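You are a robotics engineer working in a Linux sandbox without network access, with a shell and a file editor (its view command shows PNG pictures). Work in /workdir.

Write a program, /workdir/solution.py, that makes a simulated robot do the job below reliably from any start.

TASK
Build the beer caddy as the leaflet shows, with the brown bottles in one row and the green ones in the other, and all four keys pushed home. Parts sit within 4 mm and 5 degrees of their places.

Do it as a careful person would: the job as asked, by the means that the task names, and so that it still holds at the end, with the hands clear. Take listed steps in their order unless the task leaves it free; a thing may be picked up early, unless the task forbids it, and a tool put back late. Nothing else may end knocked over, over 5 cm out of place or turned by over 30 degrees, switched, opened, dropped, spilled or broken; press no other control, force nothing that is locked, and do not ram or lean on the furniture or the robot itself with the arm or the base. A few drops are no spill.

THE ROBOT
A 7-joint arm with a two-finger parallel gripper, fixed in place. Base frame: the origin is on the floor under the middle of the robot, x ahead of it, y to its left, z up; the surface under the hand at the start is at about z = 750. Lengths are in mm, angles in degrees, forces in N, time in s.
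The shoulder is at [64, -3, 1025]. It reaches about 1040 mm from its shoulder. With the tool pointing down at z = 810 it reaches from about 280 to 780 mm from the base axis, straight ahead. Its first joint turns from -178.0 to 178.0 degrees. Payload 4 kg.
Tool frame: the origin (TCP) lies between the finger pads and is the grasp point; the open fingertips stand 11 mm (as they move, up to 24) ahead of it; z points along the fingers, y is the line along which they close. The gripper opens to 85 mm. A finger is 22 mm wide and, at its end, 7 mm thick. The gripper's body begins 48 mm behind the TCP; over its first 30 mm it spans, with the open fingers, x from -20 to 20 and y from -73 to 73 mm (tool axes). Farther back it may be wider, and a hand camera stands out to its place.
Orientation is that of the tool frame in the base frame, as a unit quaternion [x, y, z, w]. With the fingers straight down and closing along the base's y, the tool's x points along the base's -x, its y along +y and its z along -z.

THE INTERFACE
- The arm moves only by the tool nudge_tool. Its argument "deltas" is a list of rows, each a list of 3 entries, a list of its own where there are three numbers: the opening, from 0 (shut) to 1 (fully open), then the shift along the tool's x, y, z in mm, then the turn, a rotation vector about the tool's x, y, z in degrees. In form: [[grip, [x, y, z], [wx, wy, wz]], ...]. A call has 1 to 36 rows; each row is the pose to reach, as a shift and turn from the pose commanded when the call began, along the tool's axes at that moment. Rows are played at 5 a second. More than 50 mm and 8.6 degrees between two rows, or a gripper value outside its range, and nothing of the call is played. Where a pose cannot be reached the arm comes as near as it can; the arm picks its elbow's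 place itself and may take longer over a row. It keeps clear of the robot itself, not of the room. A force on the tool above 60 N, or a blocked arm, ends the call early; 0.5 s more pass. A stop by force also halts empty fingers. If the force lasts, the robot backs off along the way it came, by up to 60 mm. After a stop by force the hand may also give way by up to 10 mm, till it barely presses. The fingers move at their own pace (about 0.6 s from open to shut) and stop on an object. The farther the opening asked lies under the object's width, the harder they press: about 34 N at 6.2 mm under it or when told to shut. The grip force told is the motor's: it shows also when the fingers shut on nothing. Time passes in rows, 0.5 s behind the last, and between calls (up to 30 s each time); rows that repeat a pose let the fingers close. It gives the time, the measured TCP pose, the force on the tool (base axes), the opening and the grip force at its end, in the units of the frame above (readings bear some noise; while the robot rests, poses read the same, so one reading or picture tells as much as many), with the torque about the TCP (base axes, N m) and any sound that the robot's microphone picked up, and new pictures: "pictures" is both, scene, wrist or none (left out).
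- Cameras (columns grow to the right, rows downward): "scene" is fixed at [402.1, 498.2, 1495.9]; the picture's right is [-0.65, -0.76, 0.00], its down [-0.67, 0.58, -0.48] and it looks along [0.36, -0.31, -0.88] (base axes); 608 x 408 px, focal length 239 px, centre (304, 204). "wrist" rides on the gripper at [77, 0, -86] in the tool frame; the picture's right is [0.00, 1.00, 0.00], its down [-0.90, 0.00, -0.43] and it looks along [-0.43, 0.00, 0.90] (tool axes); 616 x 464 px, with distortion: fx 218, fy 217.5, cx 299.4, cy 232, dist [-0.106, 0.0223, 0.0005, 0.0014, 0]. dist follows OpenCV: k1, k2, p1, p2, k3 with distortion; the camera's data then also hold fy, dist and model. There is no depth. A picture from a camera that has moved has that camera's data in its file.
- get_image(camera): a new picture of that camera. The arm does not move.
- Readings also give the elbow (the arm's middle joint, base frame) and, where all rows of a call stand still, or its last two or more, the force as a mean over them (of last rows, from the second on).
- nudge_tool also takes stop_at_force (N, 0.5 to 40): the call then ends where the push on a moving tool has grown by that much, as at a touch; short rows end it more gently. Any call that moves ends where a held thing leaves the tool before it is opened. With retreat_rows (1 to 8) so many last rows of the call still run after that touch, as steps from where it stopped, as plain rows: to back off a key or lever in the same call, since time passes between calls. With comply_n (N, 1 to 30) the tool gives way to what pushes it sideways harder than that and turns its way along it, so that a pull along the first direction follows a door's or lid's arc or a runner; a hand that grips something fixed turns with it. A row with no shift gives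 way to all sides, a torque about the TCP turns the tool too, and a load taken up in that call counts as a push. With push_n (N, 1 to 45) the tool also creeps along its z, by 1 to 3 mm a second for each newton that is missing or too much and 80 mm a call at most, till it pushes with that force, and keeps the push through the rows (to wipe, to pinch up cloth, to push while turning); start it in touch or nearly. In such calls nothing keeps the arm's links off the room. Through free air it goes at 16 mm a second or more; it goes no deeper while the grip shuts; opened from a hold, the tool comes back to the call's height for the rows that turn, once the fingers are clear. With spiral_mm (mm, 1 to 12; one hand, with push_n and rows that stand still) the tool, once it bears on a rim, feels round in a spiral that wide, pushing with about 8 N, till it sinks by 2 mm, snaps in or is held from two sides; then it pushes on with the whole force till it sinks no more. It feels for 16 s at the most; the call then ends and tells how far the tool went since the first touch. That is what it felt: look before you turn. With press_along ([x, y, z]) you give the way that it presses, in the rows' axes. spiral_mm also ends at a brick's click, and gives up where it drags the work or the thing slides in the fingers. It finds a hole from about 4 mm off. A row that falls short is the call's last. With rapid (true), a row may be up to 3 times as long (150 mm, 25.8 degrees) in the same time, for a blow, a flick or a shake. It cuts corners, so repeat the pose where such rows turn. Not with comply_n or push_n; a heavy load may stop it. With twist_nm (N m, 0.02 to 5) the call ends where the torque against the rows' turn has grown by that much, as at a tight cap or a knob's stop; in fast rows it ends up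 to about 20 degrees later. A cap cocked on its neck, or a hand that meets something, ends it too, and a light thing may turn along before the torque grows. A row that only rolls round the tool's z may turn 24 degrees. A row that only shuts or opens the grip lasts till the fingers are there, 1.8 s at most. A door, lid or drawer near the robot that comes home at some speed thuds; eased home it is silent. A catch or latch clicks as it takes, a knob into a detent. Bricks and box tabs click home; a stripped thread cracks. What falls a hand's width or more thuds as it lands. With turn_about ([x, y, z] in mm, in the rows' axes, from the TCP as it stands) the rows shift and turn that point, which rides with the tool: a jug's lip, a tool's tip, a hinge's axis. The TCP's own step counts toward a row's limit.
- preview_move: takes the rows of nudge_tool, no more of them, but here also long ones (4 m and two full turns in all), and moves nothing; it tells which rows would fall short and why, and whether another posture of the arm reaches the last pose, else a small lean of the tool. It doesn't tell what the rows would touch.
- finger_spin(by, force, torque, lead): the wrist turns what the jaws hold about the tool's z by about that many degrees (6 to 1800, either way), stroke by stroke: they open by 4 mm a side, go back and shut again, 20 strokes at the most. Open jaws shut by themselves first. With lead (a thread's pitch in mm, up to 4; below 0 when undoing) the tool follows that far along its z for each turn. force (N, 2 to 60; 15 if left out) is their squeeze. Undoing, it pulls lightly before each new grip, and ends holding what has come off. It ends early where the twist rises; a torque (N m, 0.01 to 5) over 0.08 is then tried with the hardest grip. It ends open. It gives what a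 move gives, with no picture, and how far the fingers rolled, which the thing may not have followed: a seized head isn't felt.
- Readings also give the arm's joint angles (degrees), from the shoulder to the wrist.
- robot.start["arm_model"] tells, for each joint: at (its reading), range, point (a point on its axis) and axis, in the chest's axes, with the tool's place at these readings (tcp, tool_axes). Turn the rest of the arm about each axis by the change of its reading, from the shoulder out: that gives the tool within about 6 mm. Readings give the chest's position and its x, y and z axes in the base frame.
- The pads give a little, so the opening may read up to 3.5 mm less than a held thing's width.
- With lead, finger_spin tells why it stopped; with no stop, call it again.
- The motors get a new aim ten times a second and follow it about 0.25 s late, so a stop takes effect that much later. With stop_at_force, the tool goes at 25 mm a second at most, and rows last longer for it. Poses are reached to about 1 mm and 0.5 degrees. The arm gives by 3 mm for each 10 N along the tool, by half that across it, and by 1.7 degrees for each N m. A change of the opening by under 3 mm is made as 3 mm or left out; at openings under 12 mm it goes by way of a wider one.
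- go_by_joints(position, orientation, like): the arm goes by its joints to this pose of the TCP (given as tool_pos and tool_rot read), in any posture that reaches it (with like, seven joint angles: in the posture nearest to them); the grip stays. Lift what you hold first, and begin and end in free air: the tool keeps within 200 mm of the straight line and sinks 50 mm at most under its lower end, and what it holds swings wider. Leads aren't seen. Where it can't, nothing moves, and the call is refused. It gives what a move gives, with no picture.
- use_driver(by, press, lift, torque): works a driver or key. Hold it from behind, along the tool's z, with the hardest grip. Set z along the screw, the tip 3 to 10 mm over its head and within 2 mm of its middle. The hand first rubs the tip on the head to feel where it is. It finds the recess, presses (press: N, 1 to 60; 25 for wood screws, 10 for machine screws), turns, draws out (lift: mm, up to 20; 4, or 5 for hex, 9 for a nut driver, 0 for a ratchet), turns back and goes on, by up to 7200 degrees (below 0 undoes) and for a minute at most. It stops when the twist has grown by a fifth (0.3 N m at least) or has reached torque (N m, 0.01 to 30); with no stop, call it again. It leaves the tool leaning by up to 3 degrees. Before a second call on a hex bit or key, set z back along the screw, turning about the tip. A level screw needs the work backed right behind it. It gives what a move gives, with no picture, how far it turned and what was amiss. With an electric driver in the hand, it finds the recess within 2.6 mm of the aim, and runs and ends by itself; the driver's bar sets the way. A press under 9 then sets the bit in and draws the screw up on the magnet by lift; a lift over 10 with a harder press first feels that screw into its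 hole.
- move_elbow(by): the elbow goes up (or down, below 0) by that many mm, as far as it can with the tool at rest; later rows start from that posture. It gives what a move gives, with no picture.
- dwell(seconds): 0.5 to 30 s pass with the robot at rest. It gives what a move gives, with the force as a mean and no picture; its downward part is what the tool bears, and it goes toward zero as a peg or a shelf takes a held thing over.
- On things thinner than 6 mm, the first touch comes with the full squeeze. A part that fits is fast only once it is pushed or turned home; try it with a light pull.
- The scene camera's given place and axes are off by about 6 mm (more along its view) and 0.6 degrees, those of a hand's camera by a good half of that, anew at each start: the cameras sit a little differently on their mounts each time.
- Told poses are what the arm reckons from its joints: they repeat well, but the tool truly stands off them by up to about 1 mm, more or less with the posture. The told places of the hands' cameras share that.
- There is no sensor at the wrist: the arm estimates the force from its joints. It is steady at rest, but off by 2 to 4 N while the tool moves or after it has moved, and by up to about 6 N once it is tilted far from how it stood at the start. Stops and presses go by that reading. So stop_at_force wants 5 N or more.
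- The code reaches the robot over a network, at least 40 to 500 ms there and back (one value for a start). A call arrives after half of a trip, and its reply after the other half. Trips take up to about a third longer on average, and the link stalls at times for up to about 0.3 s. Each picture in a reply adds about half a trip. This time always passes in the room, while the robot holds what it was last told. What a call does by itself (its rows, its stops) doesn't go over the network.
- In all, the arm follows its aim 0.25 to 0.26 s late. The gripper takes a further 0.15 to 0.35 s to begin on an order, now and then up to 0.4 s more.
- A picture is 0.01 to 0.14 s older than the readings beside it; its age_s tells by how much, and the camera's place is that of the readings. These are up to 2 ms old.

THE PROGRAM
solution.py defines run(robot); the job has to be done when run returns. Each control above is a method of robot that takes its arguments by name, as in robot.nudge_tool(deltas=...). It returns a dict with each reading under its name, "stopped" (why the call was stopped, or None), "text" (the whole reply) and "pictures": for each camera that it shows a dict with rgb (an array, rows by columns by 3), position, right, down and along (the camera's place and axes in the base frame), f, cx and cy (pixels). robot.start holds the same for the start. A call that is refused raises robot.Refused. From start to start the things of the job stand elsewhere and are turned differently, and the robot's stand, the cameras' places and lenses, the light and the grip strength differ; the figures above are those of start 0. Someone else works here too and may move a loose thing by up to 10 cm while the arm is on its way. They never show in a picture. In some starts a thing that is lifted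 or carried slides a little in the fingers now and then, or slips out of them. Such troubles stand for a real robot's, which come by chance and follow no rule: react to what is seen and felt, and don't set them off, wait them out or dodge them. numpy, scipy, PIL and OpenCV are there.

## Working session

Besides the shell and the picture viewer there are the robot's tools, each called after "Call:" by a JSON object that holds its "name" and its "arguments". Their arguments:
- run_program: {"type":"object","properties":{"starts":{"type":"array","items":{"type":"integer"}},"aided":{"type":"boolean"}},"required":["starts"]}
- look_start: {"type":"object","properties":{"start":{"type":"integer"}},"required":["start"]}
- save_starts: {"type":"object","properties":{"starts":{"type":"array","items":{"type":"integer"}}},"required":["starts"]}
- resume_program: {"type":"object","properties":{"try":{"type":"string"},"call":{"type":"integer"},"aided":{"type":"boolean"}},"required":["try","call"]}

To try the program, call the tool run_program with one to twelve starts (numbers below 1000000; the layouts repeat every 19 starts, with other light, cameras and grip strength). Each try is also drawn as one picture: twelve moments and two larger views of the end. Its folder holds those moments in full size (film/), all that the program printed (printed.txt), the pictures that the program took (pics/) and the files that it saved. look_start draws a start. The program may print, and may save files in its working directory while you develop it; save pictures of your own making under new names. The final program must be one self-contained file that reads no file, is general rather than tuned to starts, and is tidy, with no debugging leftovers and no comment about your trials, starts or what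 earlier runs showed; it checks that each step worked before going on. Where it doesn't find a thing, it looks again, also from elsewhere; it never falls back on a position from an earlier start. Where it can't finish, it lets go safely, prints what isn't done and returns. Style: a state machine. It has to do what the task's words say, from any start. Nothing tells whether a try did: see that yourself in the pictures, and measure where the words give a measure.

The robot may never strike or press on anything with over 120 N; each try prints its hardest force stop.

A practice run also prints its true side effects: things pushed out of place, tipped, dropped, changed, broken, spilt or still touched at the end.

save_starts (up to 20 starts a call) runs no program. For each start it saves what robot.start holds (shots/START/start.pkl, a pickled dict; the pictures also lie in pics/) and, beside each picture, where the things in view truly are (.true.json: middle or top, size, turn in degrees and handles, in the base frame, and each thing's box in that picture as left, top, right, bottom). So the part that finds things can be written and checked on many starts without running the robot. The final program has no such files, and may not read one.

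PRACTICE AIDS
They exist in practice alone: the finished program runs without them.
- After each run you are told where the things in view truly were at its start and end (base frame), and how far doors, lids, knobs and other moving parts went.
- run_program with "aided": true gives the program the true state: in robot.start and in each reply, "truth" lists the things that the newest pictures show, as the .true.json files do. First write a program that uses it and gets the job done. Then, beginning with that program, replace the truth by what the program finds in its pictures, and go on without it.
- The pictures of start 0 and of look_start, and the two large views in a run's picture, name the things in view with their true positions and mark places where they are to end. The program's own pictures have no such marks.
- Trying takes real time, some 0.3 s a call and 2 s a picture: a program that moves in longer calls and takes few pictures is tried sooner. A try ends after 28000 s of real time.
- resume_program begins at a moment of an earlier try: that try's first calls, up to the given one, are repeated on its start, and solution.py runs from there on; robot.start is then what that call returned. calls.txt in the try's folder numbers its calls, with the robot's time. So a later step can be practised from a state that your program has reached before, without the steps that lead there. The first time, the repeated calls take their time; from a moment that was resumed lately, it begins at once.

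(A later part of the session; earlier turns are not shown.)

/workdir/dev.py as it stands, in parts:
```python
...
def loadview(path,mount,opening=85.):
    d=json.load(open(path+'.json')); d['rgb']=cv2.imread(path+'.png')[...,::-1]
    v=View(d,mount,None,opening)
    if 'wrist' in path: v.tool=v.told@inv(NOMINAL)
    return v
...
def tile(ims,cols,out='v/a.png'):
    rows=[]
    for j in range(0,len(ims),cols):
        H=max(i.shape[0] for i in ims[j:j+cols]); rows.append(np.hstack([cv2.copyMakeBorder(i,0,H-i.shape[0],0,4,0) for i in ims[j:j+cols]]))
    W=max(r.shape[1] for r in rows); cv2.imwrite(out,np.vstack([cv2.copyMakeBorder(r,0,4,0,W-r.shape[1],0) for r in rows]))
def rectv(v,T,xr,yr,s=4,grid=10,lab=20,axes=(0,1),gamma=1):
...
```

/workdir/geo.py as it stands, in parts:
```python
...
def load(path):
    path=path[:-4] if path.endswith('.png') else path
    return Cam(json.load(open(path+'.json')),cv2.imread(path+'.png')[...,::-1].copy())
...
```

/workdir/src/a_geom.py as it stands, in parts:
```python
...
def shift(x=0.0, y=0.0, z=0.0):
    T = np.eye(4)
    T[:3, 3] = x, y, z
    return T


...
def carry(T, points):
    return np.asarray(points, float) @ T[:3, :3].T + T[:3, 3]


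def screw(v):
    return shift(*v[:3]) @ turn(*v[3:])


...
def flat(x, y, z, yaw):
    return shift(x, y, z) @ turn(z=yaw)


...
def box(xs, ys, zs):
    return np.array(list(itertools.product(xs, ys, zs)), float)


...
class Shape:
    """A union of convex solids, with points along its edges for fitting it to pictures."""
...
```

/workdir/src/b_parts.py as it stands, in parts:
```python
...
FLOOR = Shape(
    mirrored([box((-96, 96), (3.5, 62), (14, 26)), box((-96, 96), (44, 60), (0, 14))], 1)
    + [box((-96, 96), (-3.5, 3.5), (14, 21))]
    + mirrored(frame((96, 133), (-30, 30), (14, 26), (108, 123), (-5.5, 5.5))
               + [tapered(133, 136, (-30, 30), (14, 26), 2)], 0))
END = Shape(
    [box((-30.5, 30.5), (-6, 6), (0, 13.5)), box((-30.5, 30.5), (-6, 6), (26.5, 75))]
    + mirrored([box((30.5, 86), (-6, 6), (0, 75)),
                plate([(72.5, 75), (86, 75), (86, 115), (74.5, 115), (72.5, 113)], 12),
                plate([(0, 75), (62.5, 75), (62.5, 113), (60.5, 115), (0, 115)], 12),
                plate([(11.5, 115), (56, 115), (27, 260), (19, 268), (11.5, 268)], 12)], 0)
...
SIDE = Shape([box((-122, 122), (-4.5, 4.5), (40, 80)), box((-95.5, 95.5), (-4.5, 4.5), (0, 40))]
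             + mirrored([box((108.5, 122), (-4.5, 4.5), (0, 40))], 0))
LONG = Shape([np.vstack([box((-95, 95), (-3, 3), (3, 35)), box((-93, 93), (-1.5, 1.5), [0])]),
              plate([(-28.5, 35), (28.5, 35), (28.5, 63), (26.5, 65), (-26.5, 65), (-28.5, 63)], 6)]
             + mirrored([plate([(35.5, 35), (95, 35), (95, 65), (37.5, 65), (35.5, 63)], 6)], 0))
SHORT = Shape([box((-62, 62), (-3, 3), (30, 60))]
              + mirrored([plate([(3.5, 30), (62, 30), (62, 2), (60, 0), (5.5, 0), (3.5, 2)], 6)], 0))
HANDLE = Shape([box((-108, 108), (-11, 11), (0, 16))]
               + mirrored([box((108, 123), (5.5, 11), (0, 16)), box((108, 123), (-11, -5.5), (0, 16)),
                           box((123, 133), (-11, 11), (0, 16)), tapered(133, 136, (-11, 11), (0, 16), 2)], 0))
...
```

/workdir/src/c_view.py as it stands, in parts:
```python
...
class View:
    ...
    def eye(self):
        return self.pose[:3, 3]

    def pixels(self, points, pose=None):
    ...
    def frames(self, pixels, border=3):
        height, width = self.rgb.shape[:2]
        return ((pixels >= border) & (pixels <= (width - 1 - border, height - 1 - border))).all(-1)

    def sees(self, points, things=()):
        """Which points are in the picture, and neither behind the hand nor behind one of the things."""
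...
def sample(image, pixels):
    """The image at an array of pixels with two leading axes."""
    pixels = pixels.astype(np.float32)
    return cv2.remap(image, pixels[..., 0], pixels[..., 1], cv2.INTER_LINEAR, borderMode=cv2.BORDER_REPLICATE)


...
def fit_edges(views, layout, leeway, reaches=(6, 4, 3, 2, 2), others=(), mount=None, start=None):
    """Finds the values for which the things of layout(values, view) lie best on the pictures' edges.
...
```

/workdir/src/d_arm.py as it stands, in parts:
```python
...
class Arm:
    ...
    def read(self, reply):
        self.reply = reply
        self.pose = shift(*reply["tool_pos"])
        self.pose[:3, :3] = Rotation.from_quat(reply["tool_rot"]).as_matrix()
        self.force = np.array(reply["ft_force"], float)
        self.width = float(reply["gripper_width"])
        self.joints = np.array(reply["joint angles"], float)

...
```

View /workdir/v/a.png

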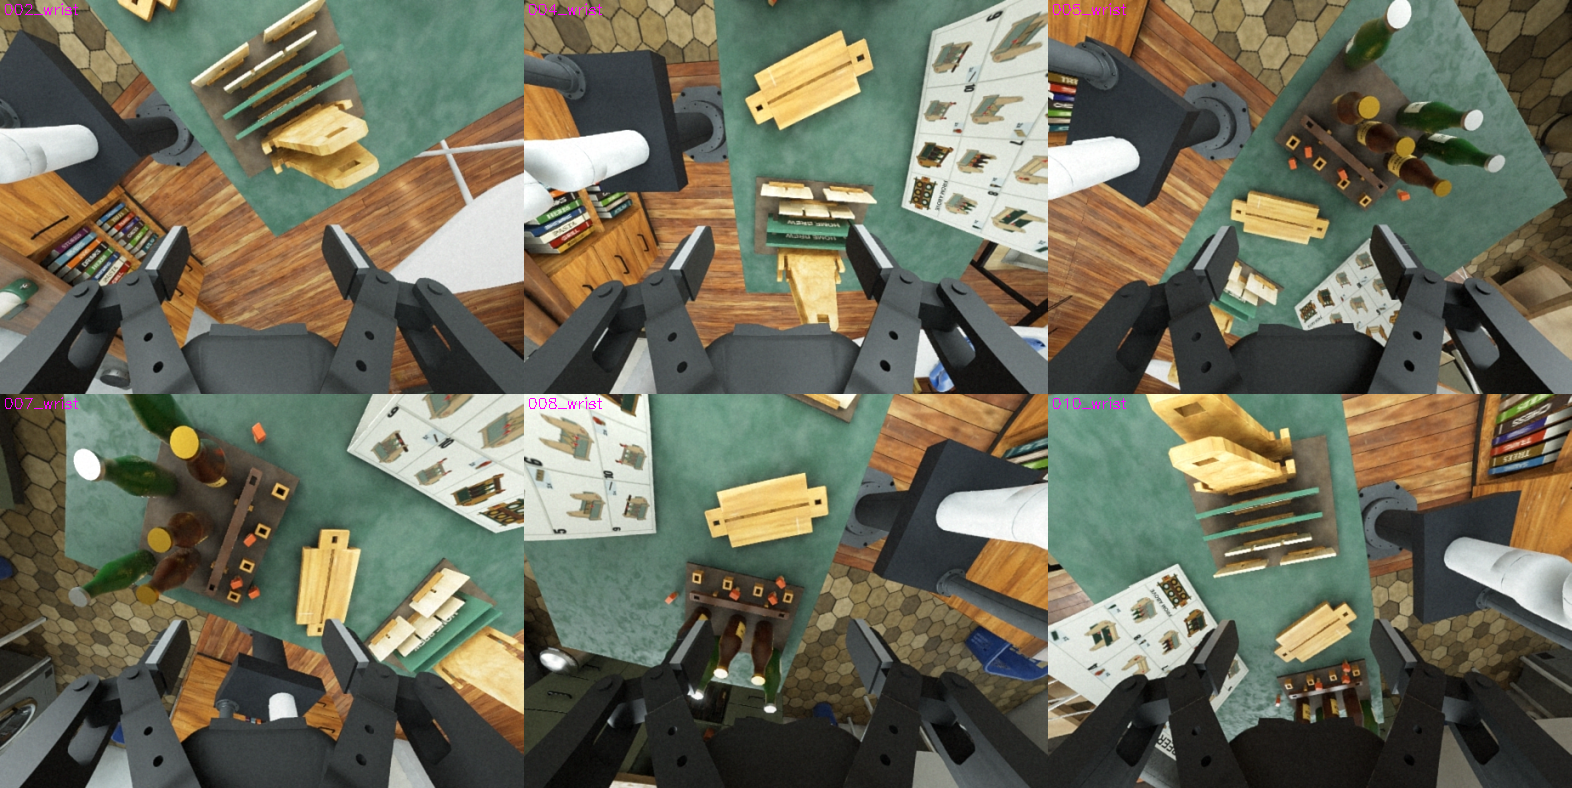

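```bash
cd /workdir && cat >> dev.py <<'E'
def survey_paths(k): return [f[:-4] for f in sorted(glob.glob(f'/workdir/sv/{k}/*_wrist.png'))][1:]
def truth(k):
    out={}
    for f in glob.glob(f'/workdir/shots/{k}/pics/*.true.json'):
        for t in json.load(open(f))['things']:
            if not any(np.allclose(t['centre'],u['centre']) for u in out.get(t['name'],[])): out.setdefault(t['name'],[]).append(t)
    return out
E
cat > t4.py <<'E'
exec(open('dev.py').read())
j=int(sys.argv[1]); ims=[]
for k in range(19):
    im=cv2.resize(cv2.imread(survey_paths(k)[j]+'.png')[:340],None,fx=.62,fy=.62,interpolation=cv2.INTER_AREA); cv2.putText(im,str(k),(3,14),0,.5,(255,0,255),1); ims.append(im)
tile(ims,4)
E
python3 t4.py 2
```

```text
(no output)
```

View /workdir/v/a.png

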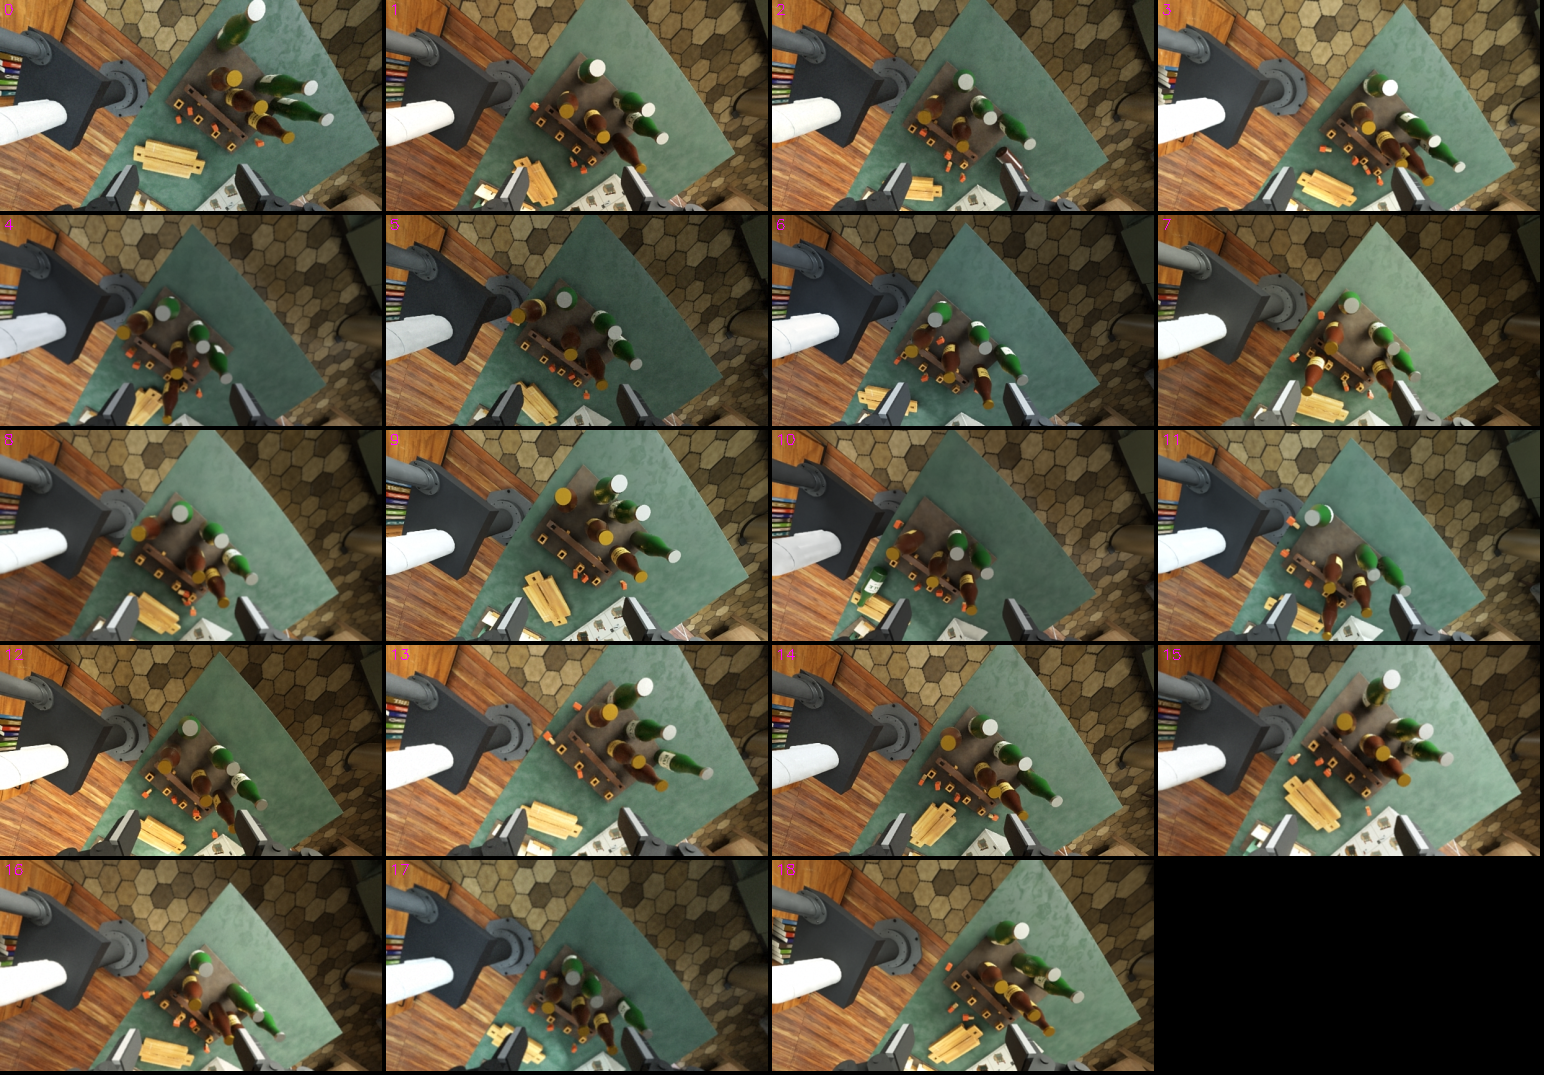

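```bash
cd /workdir && python3 t4.py 7 && cp v/a.png v/b.png && python3 t4.py 1
```

```text
(no output)
```

View /workdir/v/a.png

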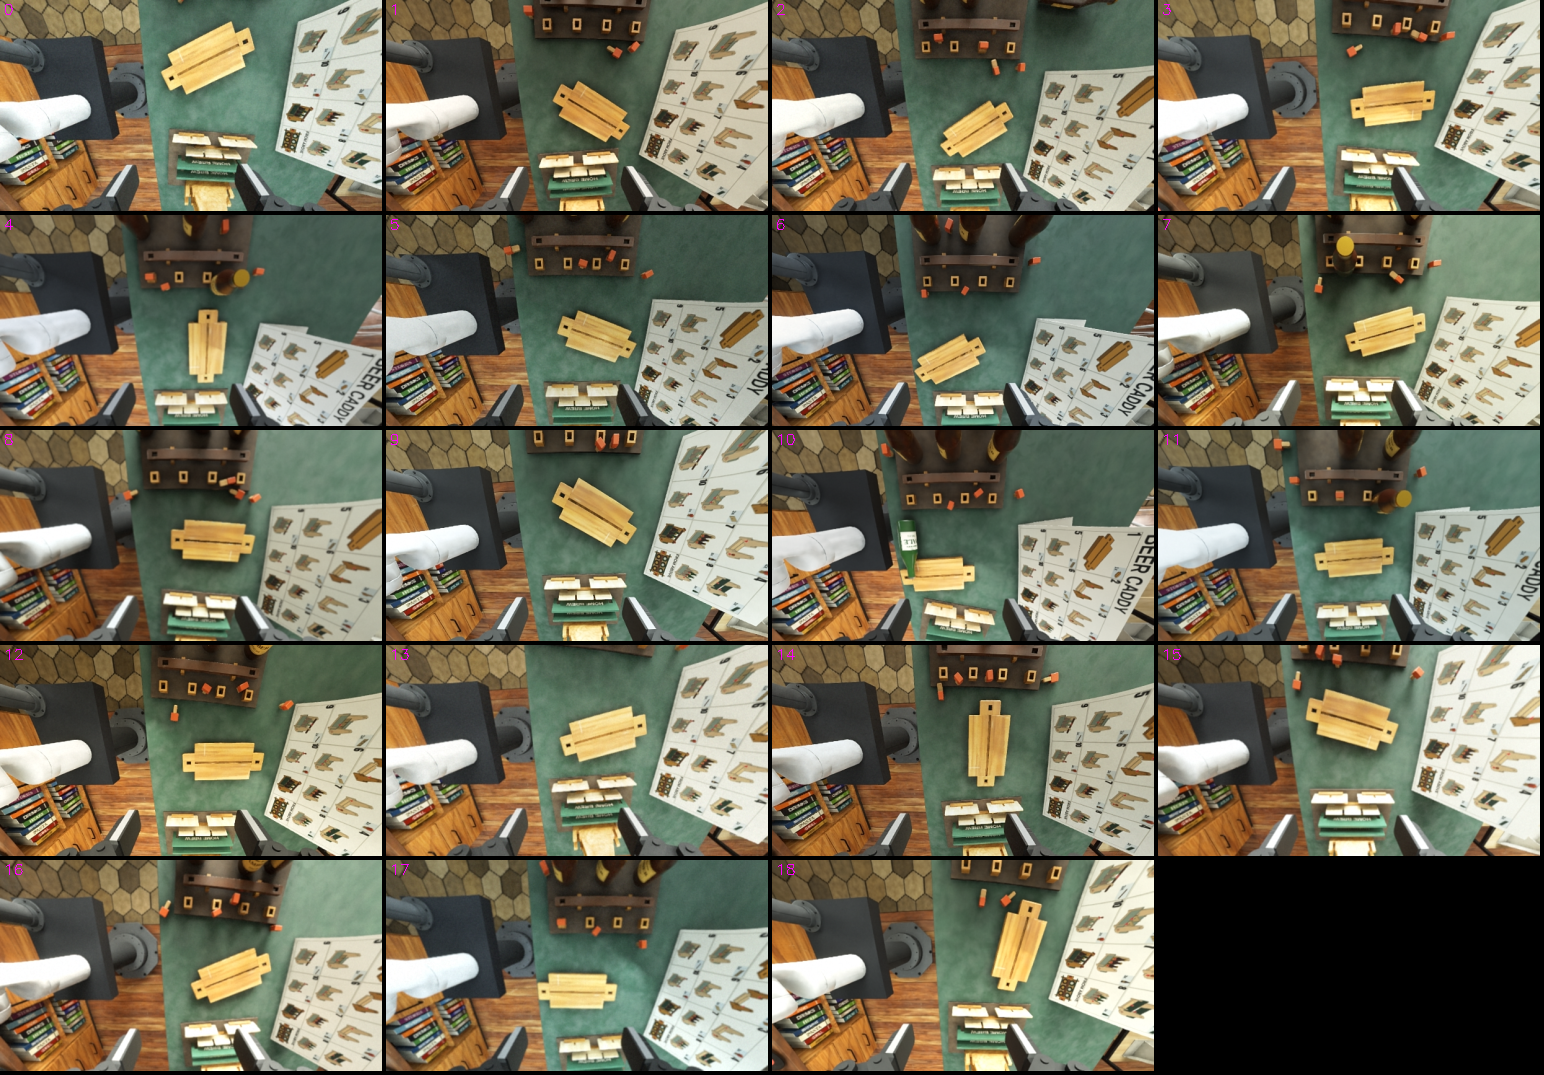

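View /workdir/v/b.png

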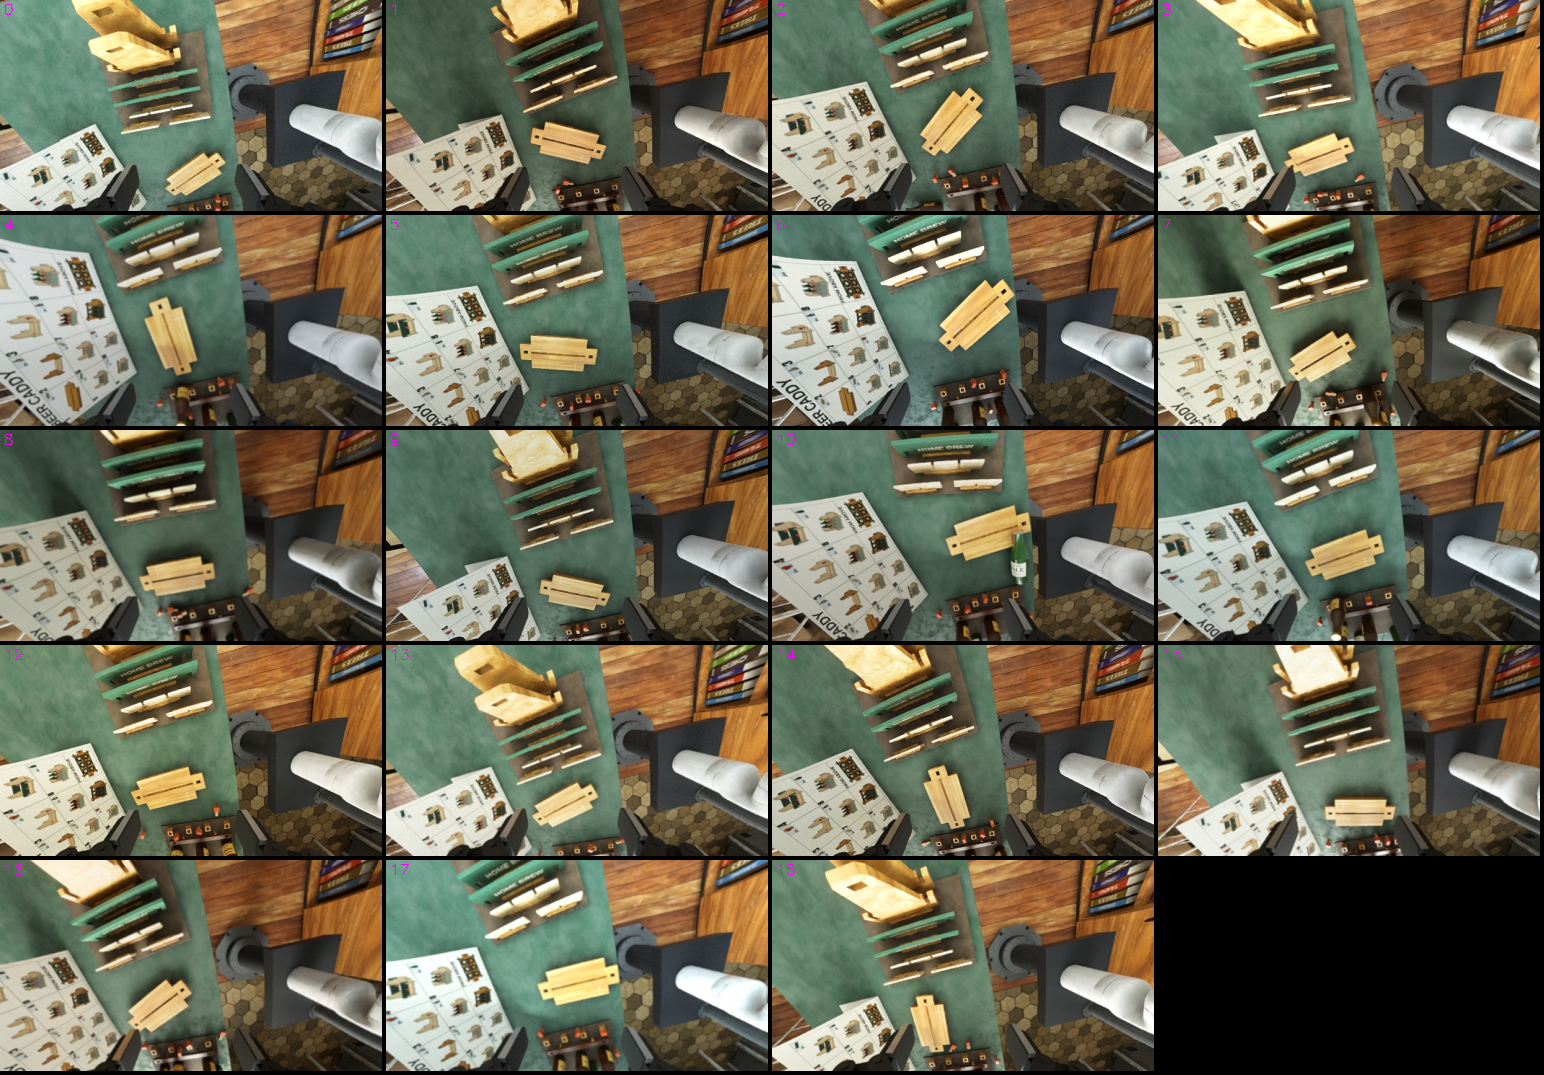

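```bash
cd /workdir && cat > t5.py <<'E'
exec(open('dev.py').read())
import time
out={}
for k in range(19):
    t=truth(k); mount=np.eye(4); vs=[loadview(p,mount) for p in survey_paths(k)]
    f=t['caddy floor'][0]; F=flat(*f['centre'][:2],750,f['yaw'])
    l=t['long divider'][0]; R=flat(*l['centre'][:2],758,l['yaw'])
    rack=[(SHORT,shift(-80,44)),(SHORT,shift(80,44)),(LONG,shift()),(SIDE,shift(0,-44)),(SIDE,shift(0,-88)),(END,shift(0,-132)),(END,shift(0,-176))]
    h=t['caddy handle'][0]; H=flat(*h['centre'][:2],770,h['yaw'])
    t0=time.time()
    fit=fit_edges(vs,lambda v,_:[(FLOOR,F@flat(v[0],v[1],0,v[2]))],[3,3,2,5,5,5,.6,.6,.6],reaches=(6,4,3,2,2),mount=lambda v:screw(v[3:9]))
    m1=fit.values[3:9].copy()
    lay=lambda v,_:[(FLOOR,F@flat(v[0],v[1],0,v[2])),(HANDLE,H@flat(v[12],v[13],0,v[14]))]+[(s,R@flat(v[9],v[10],0,v[11])@T) for s,T in rack]
    fit2=fit_edges(vs,lay,[3,3,2,5,5,5,.6,.6,.6,3,3,2,3,3,2],reaches=(3,2,2),mount=lambda v:screw(v[3:9]),start=np.r_[fit.values,np.zeros(6)])
    v=fit2.values
    print(k,'%.1fs'%(time.time()-t0),m1,'|',v[3:9],'|',v[:3],v[9:12],v[12:],'%.2f %.2f'%(fit.share,fit2.share))
    out[k]=dict(mount=screw(v[3:9]),F=F@flat(v[0],v[1],0,v[2]),R=R@flat(v[9],v[10],0,v[11]),H=H@flat(v[12],v[13],0,v[14]))
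pickle.dump(out,open('cal.pkl','wb'))
E
python3 t5.py
```

```text
0 1.1s [ 0.8   3.36  4.75  0.22 -0.12  0.55] | [-0.1   3.44  4.72  0.21 -0.04  0.58] | [ 0.9  -0.87  0.19] [ 0.48 -0.46 -0.05] [ 0.91  0.38 -0.1 ] 0.86 0.80
1 1.1s [-1.23  1.57 -0.48  0.08 -0.03  0.2 ] | [-1.75  0.23 -0.52 -0.06  0.03  0.23] | [-0.13 -0.21 -0.41] [ 0.97 -0.46 -0.32] [ 0.18 -0.47 -0.16] 0.79 0.74
2 1.0s [ 3.51  2.61 -6.06 -0.46 -0.11 -0.2 ] | [ 2.6   1.94 -5.98 -0.54 -0.02 -0.16] | [ 0.31  1.74 -0.23] [-0.01  0.67  0.16] [-0.86  1.44  0.07] 0.89 0.77
3 1.0s [ 1.2   1.29  5.11 -0.04  0.03 -0.16] | [ 0.86  0.16  4.96 -0.15  0.07 -0.14] | [ 0.44 -0.41 -0.5 ] [-0.41  0.16  0.31] [ 0.13 -0.13 -0.5 ] 0.83 0.78
4 1.1s [ 2.98 -0.98  3.31  0.02  0.16 -0.27] | [ 3.42 -0.63  2.49  0.03  0.09 -0.3 ] | [ 0.78  0.17 -0.13] [-0.1   0.38 -0.51] [ 0.07  0.56 -0.15] 0.78 0.73
5 1.0s [ 1.2  -1.29  1.15  0.15  0.27  0.12] | [ 1.41 -1.19  1.16  0.16  0.24  0.13] | [-0.88  0.12  0.43] [-0.83  0.95 -0.09] [-0.59  0.96  0.03] 0.85 0.81
6 0.9s [ 1.64  0.01  1.31 -0.12  0.01 -0.19] | [ 1.71 -0.8   1.2  -0.21 -0.01 -0.18] | [-0.13  1.    0.27] [0.09 0.35 0.25] [ 0.04  0.75 -0.01] 0.88 0.76
7 1.0s [-0.17  0.34 -2.31 -0.25  0.09 -0.31] | [-2.37 -0.07 -2.34 -0.29  0.27 -0.14] | [1.04 2.03 0.16] [ 0.52  1.31 -0.24] [0.32 1.67 0.12] 0.80 0.71
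8 1.0s [ 1.75  4.03  4.8   0.57 -0.08 -0.4 ] | [ 0.5   2.41  4.83  0.41  0.03 -0.35] | [-0.27  0.4   0.05] [ 0.19  0.49 -0.41] [ 0.67 -0.62 -0.02] 0.75 0.68
9 1.0s [-0.4   0.97  2.35 -0.06 -0.62  0.12] | [-1.21  0.09  2.4  -0.15 -0.56  0.17] | [-1.13  0.27 -0.49] [ 0.53 -0.72  0.27] [ 0.84 -0.71 -0.18] 0.86 0.81
10 1.0s [ 4.14 -0.85 -1.28  0.24 -0.6   0.08] | [ 3.22 -0.94 -1.32  0.22 -0.5   0.12] | [ 0.58 -0.43  0.26] [1.03 0.11 0.28] [ 0.62 -0.38 -0.01] 0.80 0.76
11 1.0s [ 0.58  2.31  0.33 -0.26  0.1  -0.12] | [ 0.77  2.05  0.31 -0.29  0.07 -0.13] | [-1.77  0.19  0.32] [-1.92  0.13  0.12] [-1.02 -0.08 -0.14] 0.80 0.72
12 1.5s [-0.04  4.27  2.03  0.45 -0.26  0.02] | [-0.31  3.47  1.82  0.36 -0.26  0.03] | [-0.13  0.55  0.23] [ 0.1   0.56 -0.01] [-0.45  0.67  0.14] 0.84 0.79
13 1.4s [-0.8   2.22 -3.62 -0.14  0.39  0.44] | [-1.77  2.26 -3.57 -0.14  0.49  0.52] | [1.08 0.13 0.46] [ 0.6  -0.4  -0.39] [0.31 0.63 0.06] 0.85 0.80
14 1.0s [-0.89 -0.29  0.68  0.26  0.38 -0.23] | [-0.72 -1.08  0.15  0.16  0.34 -0.26] | [-0.12  0.63 -0.14] [-0.38  0.11 -0.4 ] [-0.66  0.12  0.1 ] 0.84 0.80
15 1.0s [-0.51 -0.82  6.2   0.36 -0.17 -0.36] | [-1.22 -0.96  6.27  0.36 -0.12 -0.34] | [ 1.57 -0.65  0.2 ] [-1.04  1.63  0.04] [-1.63  0.46 -0.02] 0.83 0.76
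16 1.0s [-1.34 -0.6  -0.36  0.13  0.45  0.13] | [-1.62 -1.68 -0.41  0.03  0.46  0.17] | [ 0.43 -0.36 -0.5 ] [ 0.69 -0.96 -0.11] [ 0.41 -0.37 -0.12] 0.77 0.71
17 1.0s [-1.3  -0.95  1.23 -0.37 -0.12 -0.18] | [-1.62 -0.38  1.37 -0.31 -0.08 -0.19] | [-0.02 -0.6   0.21] [-0.51 -0.75  0.51] [-0.09 -0.61  0.38] 0.80 0.71
18 1.0s [-0.86  1.57 -1.84 -0.12 -0.14 -0.27] | [-1.73  1.3  -2.27 -0.17 -0.07 -0.18] | [-0.35 -1.04  0.03] [ 0.49 -0.82  0.13] [0.61 0.08 0.28] 0.79 0.77
```

```bash
cd /workdir && cat >> dev.py <<'E'
def cal_views(k):
    c=pickle.load(open('/workdir/cal.pkl','rb'))[k]
    return c,[loadview(p,c['mount']) for p in survey_paths(k)]
def gridded(im,xr,yr,s,grid=20):
    ov=im.copy(); H,W=im.shape[:2]
    for g in range(int(np.ceil(xr[0]/grid))*grid,int(xr[1])+1,grid): a=int(round((g-xr[0])*s)); cv2.line(ov,(a,0),(a,H),(255,255,0),1)
    for g in range(int(np.ceil(yr[0]/grid))*grid,int(yr[1])+1,grid): a=int(round((yr[1]-g)*s)); cv2.line(ov,(0,a),(W,a),(255,255,0),1)
    im=cv2.addWeighted(im,.8,ov,.2,0)
    for g in range(int(np.ceil(xr[0]/grid/2))*grid*2,int(xr[1])+1,grid*2): cv2.putText(im,str(g),(int((g-xr[0])*s)+1,12),0,.42,(255,0,255),1)
    for g in range(int(np.ceil(yr[0]/grid/2))*grid*2,int(yr[1])+1,grid*2): cv2.putText(im,str(g),(1,int((yr[1]-g)*s)-1),0,.42,(255,0,255),1)
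    return im
E
cat > t6.py <<'E'
exec(open('dev.py').read())
def med(key,z,xr,yr,idx,s=2,gam=.7):
    xs=np.arange(xr[0],xr[1],1/s); ys=np.arange(yr[1],yr[0],-1/s); X,Y=np.meshgrid(xs,ys); st=[]
    for k in range(19):
        c,vs=cal_views(k); T=c[key]
        P=T[:3,3]*(1,1,0)+X[...,None]*T[:3,0]+Y[...,None]*T[:3,1]+(0,0,z)
        for i in idx:
            v=vs[i]; u=v.pixels(P); im=sample(v.rgb,u)[...,::-1]; im[~v.frames(u)|(u[...,1]>290)]=np.nan; st.append(im.astype('f2'))
    m=np.nan_to_num(np.nanmedian(np.array(st),0)).astype('f4')
    return gridded((255*(m/255)**gam).astype('u1'),xr,yr,s)
tile([med('H',758,(-190,190),(-120,240),(2,3,4)),med('H',782,(-190,190),(-120,240),(1,2,4,6)),med('R',758,(-190,190),(-240,100),(0,1,7)),med('R',780,(-190,190),(-240,100),(0,7))],2)
E
python3 t6.py 2>&1 | tail -3
```

```text
(no output)
```

View /workdir/v/a.png

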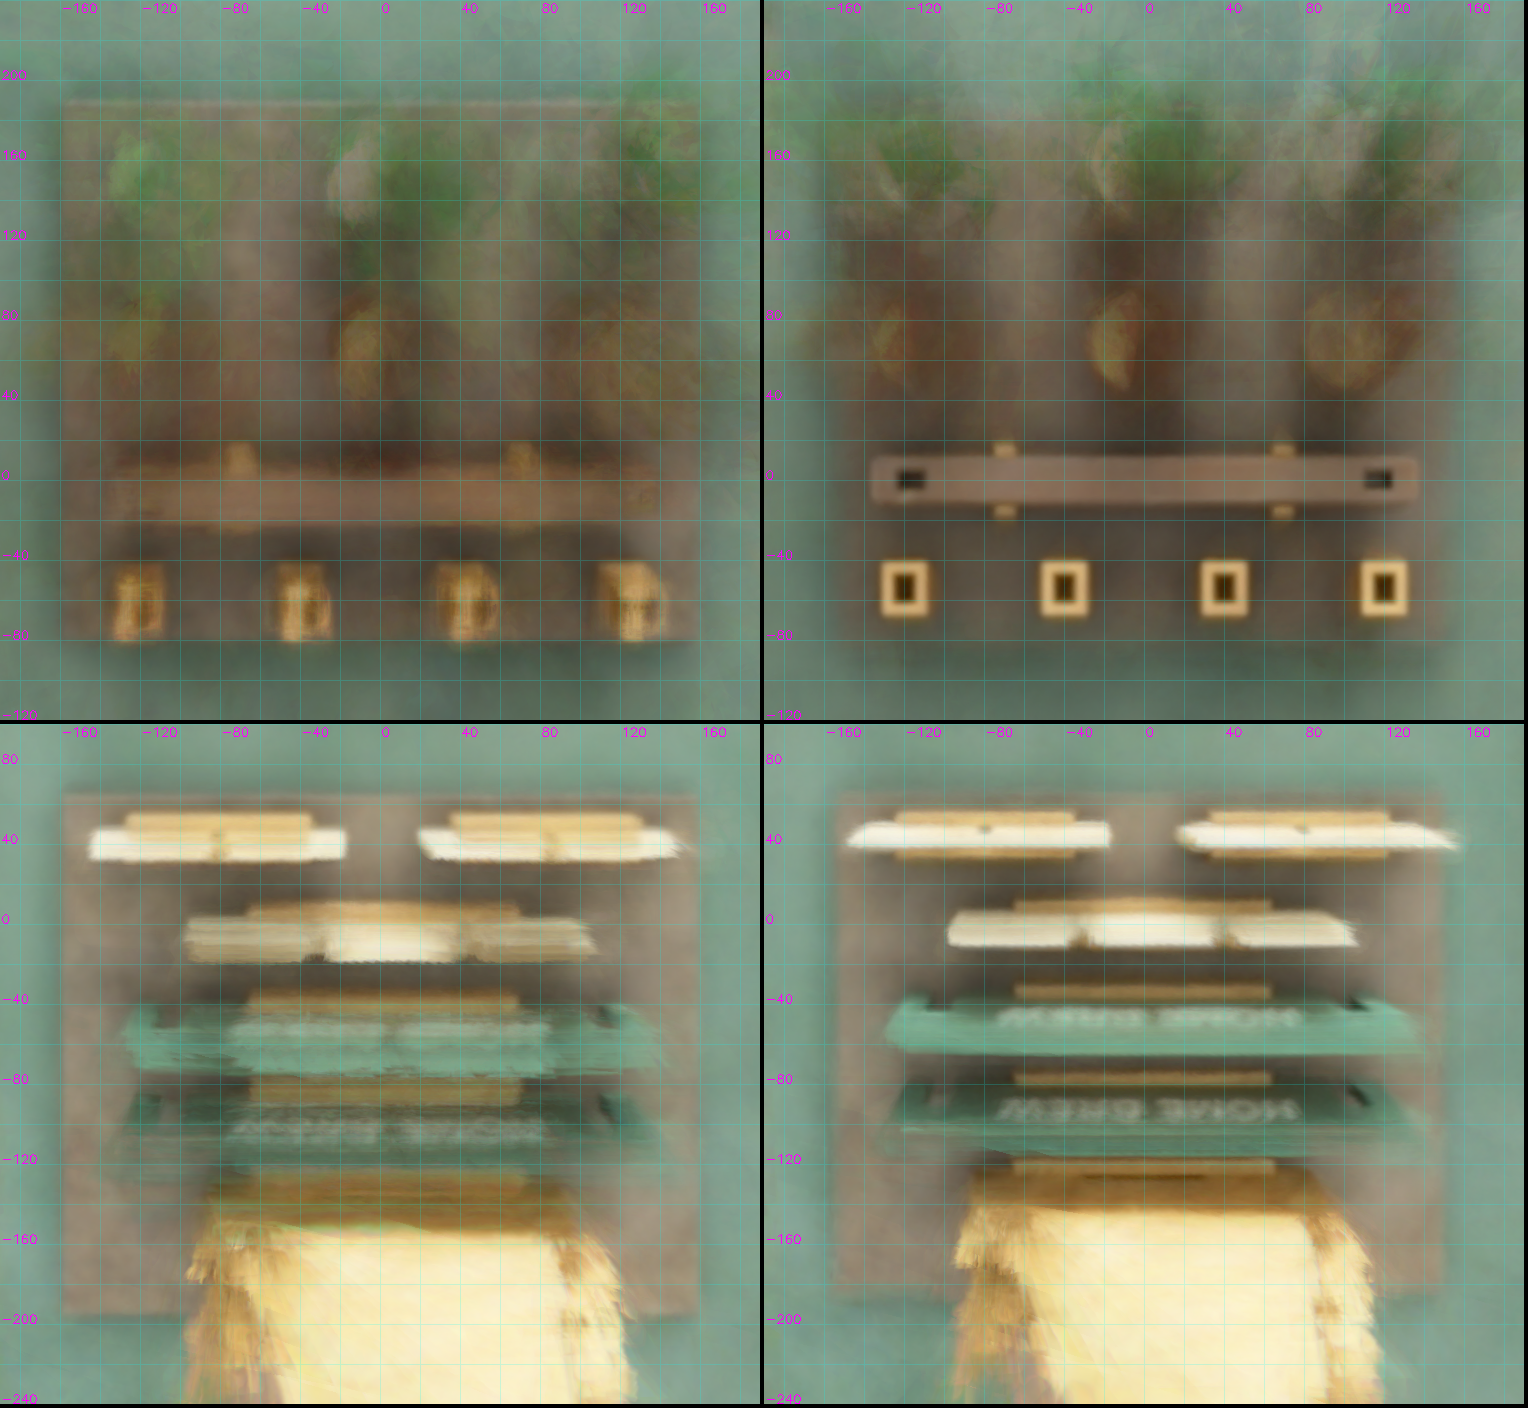

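```bash
cd /workdir && cat > t7.py <<'E'
exec(open('dev.py').read())
c,vs=cal_views(10)
ims=[gridded(rectv(vs[i],flat(0,0,780,0),(200,320),(-170,70),s=3,grid=0,gamma=.7),(200,320),(-170,70),3,10) for i in (1,7)]
c,vs=cal_views(2)
ims+=[gridded(rectv(vs[i],flat(0,0,778,0),(650,880),(230,350),s=3,grid=0,gamma=.6),(650,880),(230,350),3,10) for i in (4,)]
ims[2]=np.vstack([ims[2],gridded(rectv(vs[5],flat(0,0,778,0),(650,880),(230,350),s=3,grid=0,gamma=.6),(650,880),(230,350),3,10)])
tile(ims,3)
print([t for t in truth(2)['amber ale bottle']])
E
python3 t7.py
```

```text
[{'name': 'amber ale bottle', 'centre': [375.0, 290.0, 853.0], 'size': [56.0, 55.0, 191.0], 'yaw': -90.0, 'tilt': 0, 'foot_top_z': [758.0, 949.0], 'box': [427, 104, 575, 157]}, {'name': 'amber ale bottle', 'centre': [480.0, 290.0, 853.0], 'size': [56.0, 55.0, 191.0], 'yaw': -90.0, 'tilt': 0, 'foot_top_z': [758.0, 949.0], 'box': [416, 173, 525, 241]}, {'name': 'amber ale bottle', 'centre': [762.0, 296.0, 777.0], 'size': [56.0, 55.0, 191.0], 'yaw': 84.0, 'tilt': 90, 'foot_top_z': [741.0, 814.0], 'box': [402, 265, 432, 305]}]
```

View /workdir/v/a.png

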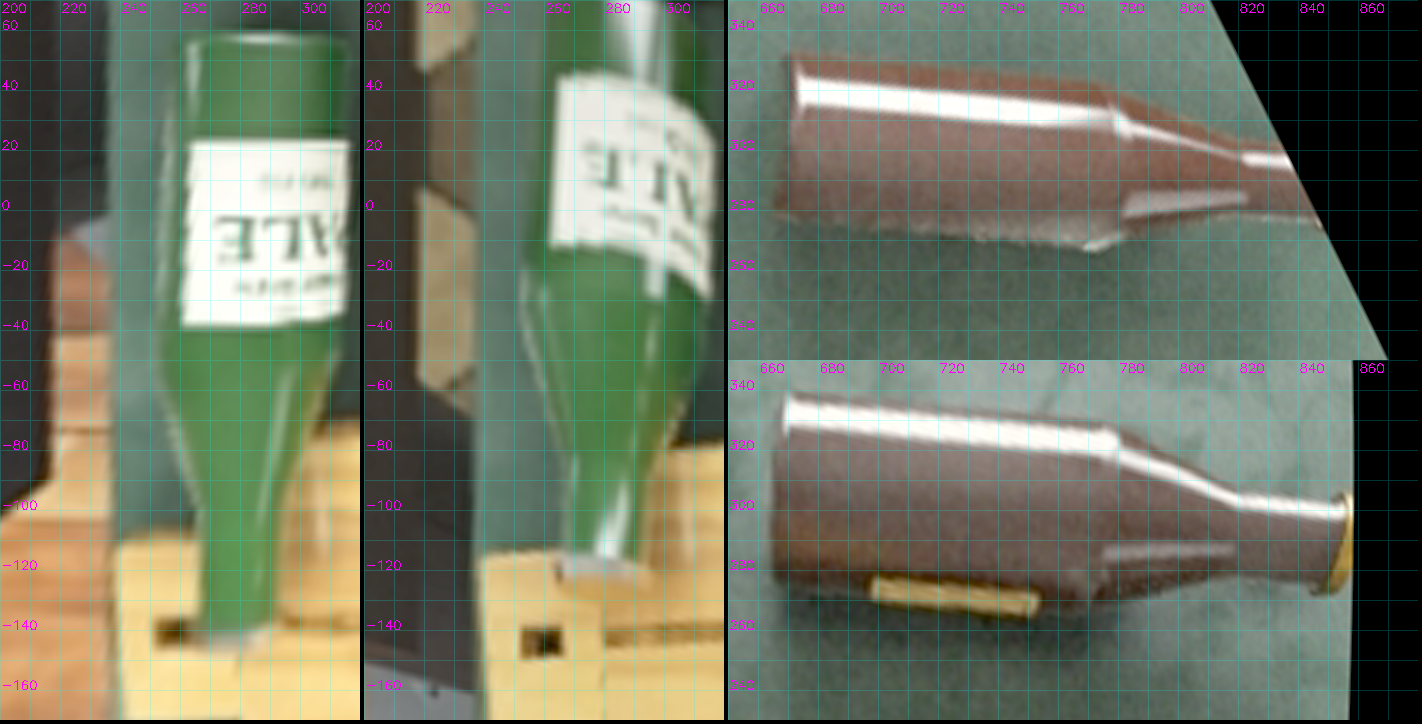

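```bash
cd /workdir && cat > t8.py <<'E'
exec(open('dev.py').read())
rng=np.random.default_rng(0)
rack=[(SHORT,shift(-80,44)),(SHORT,shift(80,44)),(LONG,shift()),(SIDE,shift(0,-44)),(SIDE,shift(0,-88)),(END,shift(0,-132)),(END,shift(0,-176))]
BOT=Shape([box((-26,26),(-26,26),(0,120)),box((-15,15),(-15,15),(120,188))])
def table_colour(v):
    X,Y=np.meshgrid(np.arange(280,900,12.),np.arange(-600,600,12.)); P=np.c_[X.ravel(),Y.ravel(),np.full(X.size,750.)]
    P=P[v.sees(P)]; c=sample(v.rgb,v.pixels(P)[None])[0]+4
    a=np.log(c[:,0]/c[:,1]); b=np.log(c[:,2]/c[:,1]); ok=(a<-.08)&(b<.15)&(b>-.5)&(c[:,1]>30)
    return np.median(c[ok],0)-4,ok.mean(),np.median(a[ok]),np.median(b[ok])
S={}
for k in range(19):
    c,vs=cal_views(k); t=truth(k)
    things=[(FLOOR,c['F']),(HANDLE,c['H'])]+[(s,c['R']@T) for s,T in rack]
    amb=[np.array(b['centre'])-(0,0,95) for b in t['amber ale bottle'] if b['tilt']==0]
    tc=[table_colour(v) for v in vs]
    print(k,' '.join('%3d %.2f %.2f|'%(x[0][1],x[2],x[3]) for x in tc))
    for v,x in zip(vs,tc):
        def add(name,P,occ=True):
            ok=v.sees(P,things+([(BOT,shift(*b)) for b in amb] if occ else []))
            if ok.any(): S.setdefault(name,[]).append(np.c_[sample(v.rgb,v.pixels(P[ok])[None])[0],np.tile(x[0],(ok.sum(),1)),np.full(ok.sum(),k)])
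        U=lambda lo,hi,n=12: rng.uniform(lo,hi,(n,3))
        add('floor',carry(c['F'],U((-90,8,26.1),(90,55,26.1))))
        add('handle',carry(c['H'],U((-100,-7,16.1),(100,7,16.1))))
        add('board',carry(c['H'],U((-150,-35,-12),(150,-20,-12)))); add('board',carry(c['R'],U((-150,-190,0),(-130,0,0),6)))
        add('end',carry(c['R'],np.r_[U((-25,-125.9,130),(25,-125.9,230),6),U((-25,-182.1,130),(25,-182.1,230),6)]))
        add('pale',carry(c['R'],np.r_[U((30,47.1,38),(130,47.1,52),6),U((30,40.9,38),(130,40.9,52),6)]))
        add('side',carry(c['R'],np.r_[U((80,-39.4,45),(115,-39.4,72),6),U((80,-92.6,45),(115,-92.6,72),6)]))
        add('table',carry(c['F'],U((-90,70,0),(90,90,0))))
        add('socket',carry(c['H'],np.array([(x0+dx,-54+dy,12.) for x0 in (-120,-40,40,120) for dx,dy in ((8.5,0),(-8.5,0),(0,11))])))
        for b in amb:
            add('gold',b+U((-7,-7,191),(7,7,191),3),False); add('amber',b+U((-6,-6,60),(6,6,150),4),False)
        for q in t['wedge key']:
            if q['tilt']==0: add('key',np.array(q['centre'])+U((-2,-2,10),(2,2,16),3))
S={n:np.vstack(s) for n,s in S.items()}; pickle.dump(S,open('colours.pkl','wb'))
cols=dict(floor=(0,200,255),handle=(200,0,200),board=(120,120,120),end=(0,140,160),pale=(255,255,255),side=(255,255,0),table=(0,160,0),socket=(255,100,100),gold=(0,255,255),amber=(0,0,140),key=(0,80,255))
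ims=[]
for mode in (0,1):
    im=np.zeros((700,780,3),'u1')
    for j,(n,s) in enumerate(S.items()):
        c=s[:,:3]+6; r=s[:,3:6]+6
        a=np.log(c[:,0]/c[:,1])-np.log(r[:,0]/r[:,1])-.3; b=np.log(c[:,2]/c[:,1])-np.log(r[:,2]/r[:,1])-.15; L=np.log(c[:,0]/r[:,1])
        y=350-(b+.8)*250 if mode==0 else 350-(L+.3)*180
        for u,w in zip((200+a*450).astype(int),y.astype(int)): cv2.circle(im,(u,w),1,cols[n],-1)
        cv2.putText(im,n,(700,15+15*j),0,.5,cols[n],1)
    for a in np.arange(-.4,1.3,.2): cv2.putText(im,'%.1f'%a,(int(200+a*450)-10,695),0,.4,(255,255,255),1)
    for b in np.arange(-2,1.6,.2): cv2.putText(im,'%.1f'%b,(0,int(350-(b+.8)*250 if mode==0 else 350-(b+.3)*180)+4),0,.4,(255,255,255),1)
    ims.append(im)
tile(ims,2)
E
python3 t8.py
```

```text
0 136 -0.31 -0.14| 132 -0.31 -0.15| 111 -0.29 -0.14| 113 -0.29 -0.15| 123 -0.31 -0.15| 144 -0.30 -0.14| 132 -0.28 -0.14| 137 -0.29 -0.14|
1  95 -0.21 -0.22|  86 -0.20 -0.23| 105 -0.19 -0.22| 126 -0.19 -0.22|  99 -0.19 -0.22|  95 -0.19 -0.22|  92 -0.17 -0.21|  89 -0.19 -0.22|
2 121 -0.26 -0.18|  96 -0.26 -0.19| 105 -0.24 -0.17|  98 -0.25 -0.18| 111 -0.25 -0.18| 106 -0.25 -0.18|  96 -0.23 -0.17| 106 -0.26 -0.19|
3 148 -0.27 -0.18| 117 -0.26 -0.19| 127 -0.23 -0.18| 117 -0.25 -0.18| 131 -0.25 -0.19| 132 -0.25 -0.19| 111 -0.23 -0.18| 126 -0.24 -0.18|
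4 140 -0.28 -0.13|  97 -0.28 -0.14|  85 -0.26 -0.13|  90 -0.27 -0.13|  99 -0.27 -0.13|  97 -0.27 -0.13| 106 -0.25 -0.12| 101 -0.27 -0.13|
5 126 -0.30 -0.17|  91 -0.29 -0.17|  76 -0.27 -0.17|  73 -0.28 -0.17|  82 -0.28 -0.17|  92 -0.28 -0.17|  87 -0.26 -0.16| 111 -0.29 -0.17|
6 116 -0.30 -0.12| 101 -0.30 -0.12| 102 -0.29 -0.10|  98 -0.30 -0.11| 110 -0.29 -0.11| 115 -0.29 -0.11| 116 -0.28 -0.10| 114 -0.28 -0.11|
7  97 -0.20 -0.26| 113 -0.18 -0.25| 146 -0.17 -0.20| 146 -0.18 -0.20| 148 -0.18 -0.22| 133 -0.17 -0.24| 142 -0.16 -0.19| 110 -0.18 -0.24|
8  87 -0.22 -0.20|  94 -0.21 -0.20| 131 -0.20 -0.16| 129 -0.21 -0.16| 125 -0.21 -0.18| 106 -0.19 -0.19| 132 -0.18 -0.15|  89 -0.21 -0.19|
9 112 -0.29 -0.17| 111 -0.27 -0.18| 120 -0.25 -0.17| 124 -0.25 -0.17| 114 -0.26 -0.18| 113 -0.26 -0.17| 115 -0.25 -0.16| 105 -0.27 -0.16|
10 128 -0.28 -0.17|  95 -0.25 -0.17|  90 -0.24 -0.16|  93 -0.24 -0.17|  92 -0.24 -0.17| 101 -0.24 -0.16|  88 -0.22 -0.16| 104 -0.25 -0.17|
11 129 -0.31 -0.13| 117 -0.31 -0.14| 130 -0.29 -0.12| 115 -0.30 -0.13| 113 -0.30 -0.13| 124 -0.29 -0.13| 124 -0.27 -0.11| 119 -0.30 -0.13|
12 138 -0.22 -0.25| 116 -0.22 -0.28| 102 -0.21 -0.28|  97 -0.22 -0.29|  98 -0.21 -0.28| 119 -0.21 -0.27| 106 -0.20 -0.28| 127 -0.22 -0.27|
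13 135 -0.27 -0.18| 124 -0.25 -0.19| 125 -0.24 -0.19| 118 -0.25 -0.19| 120 -0.25 -0.19| 128 -0.24 -0.18| 143 -0.23 -0.18| 130 -0.24 -0.18|
14 120 -0.23 -0.20| 101 -0.23 -0.21| 114 -0.20 -0.20| 106 -0.21 -0.20| 113 -0.22 -0.21| 127 -0.22 -0.21| 114 -0.20 -0.20| 109 -0.21 -0.20|
15 130 -0.21 -0.18| 126 -0.20 -0.19| 139 -0.19 -0.16| 140 -0.19 -0.16| 134 -0.19 -0.18| 130 -0.20 -0.19| 133 -0.17 -0.16| 124 -0.19 -0.17|
16 121 -0.20 -0.21| 128 -0.19 -0.21| 151 -0.17 -0.17| 156 -0.18 -0.18| 140 -0.19 -0.20| 136 -0.19 -0.21| 136 -0.17 -0.18| 116 -0.18 -0.19|
17 149 -0.33 -0.13| 120 -0.33 -0.14|  96 -0.31 -0.13|  97 -0.31 -0.14| 106 -0.32 -0.14| 115 -0.32 -0.14| 109 -0.30 -0.13| 134 -0.33 -0.13|
18 144 -0.24 -0.19| 126 -0.24 -0.22| 121 -0.22 -0.21| 117 -0.23 -0.21| 124 -0.24 -0.22| 129 -0.24 -0.21| 116 -0.22 -0.21| 125 -0.23 -0.20|
```

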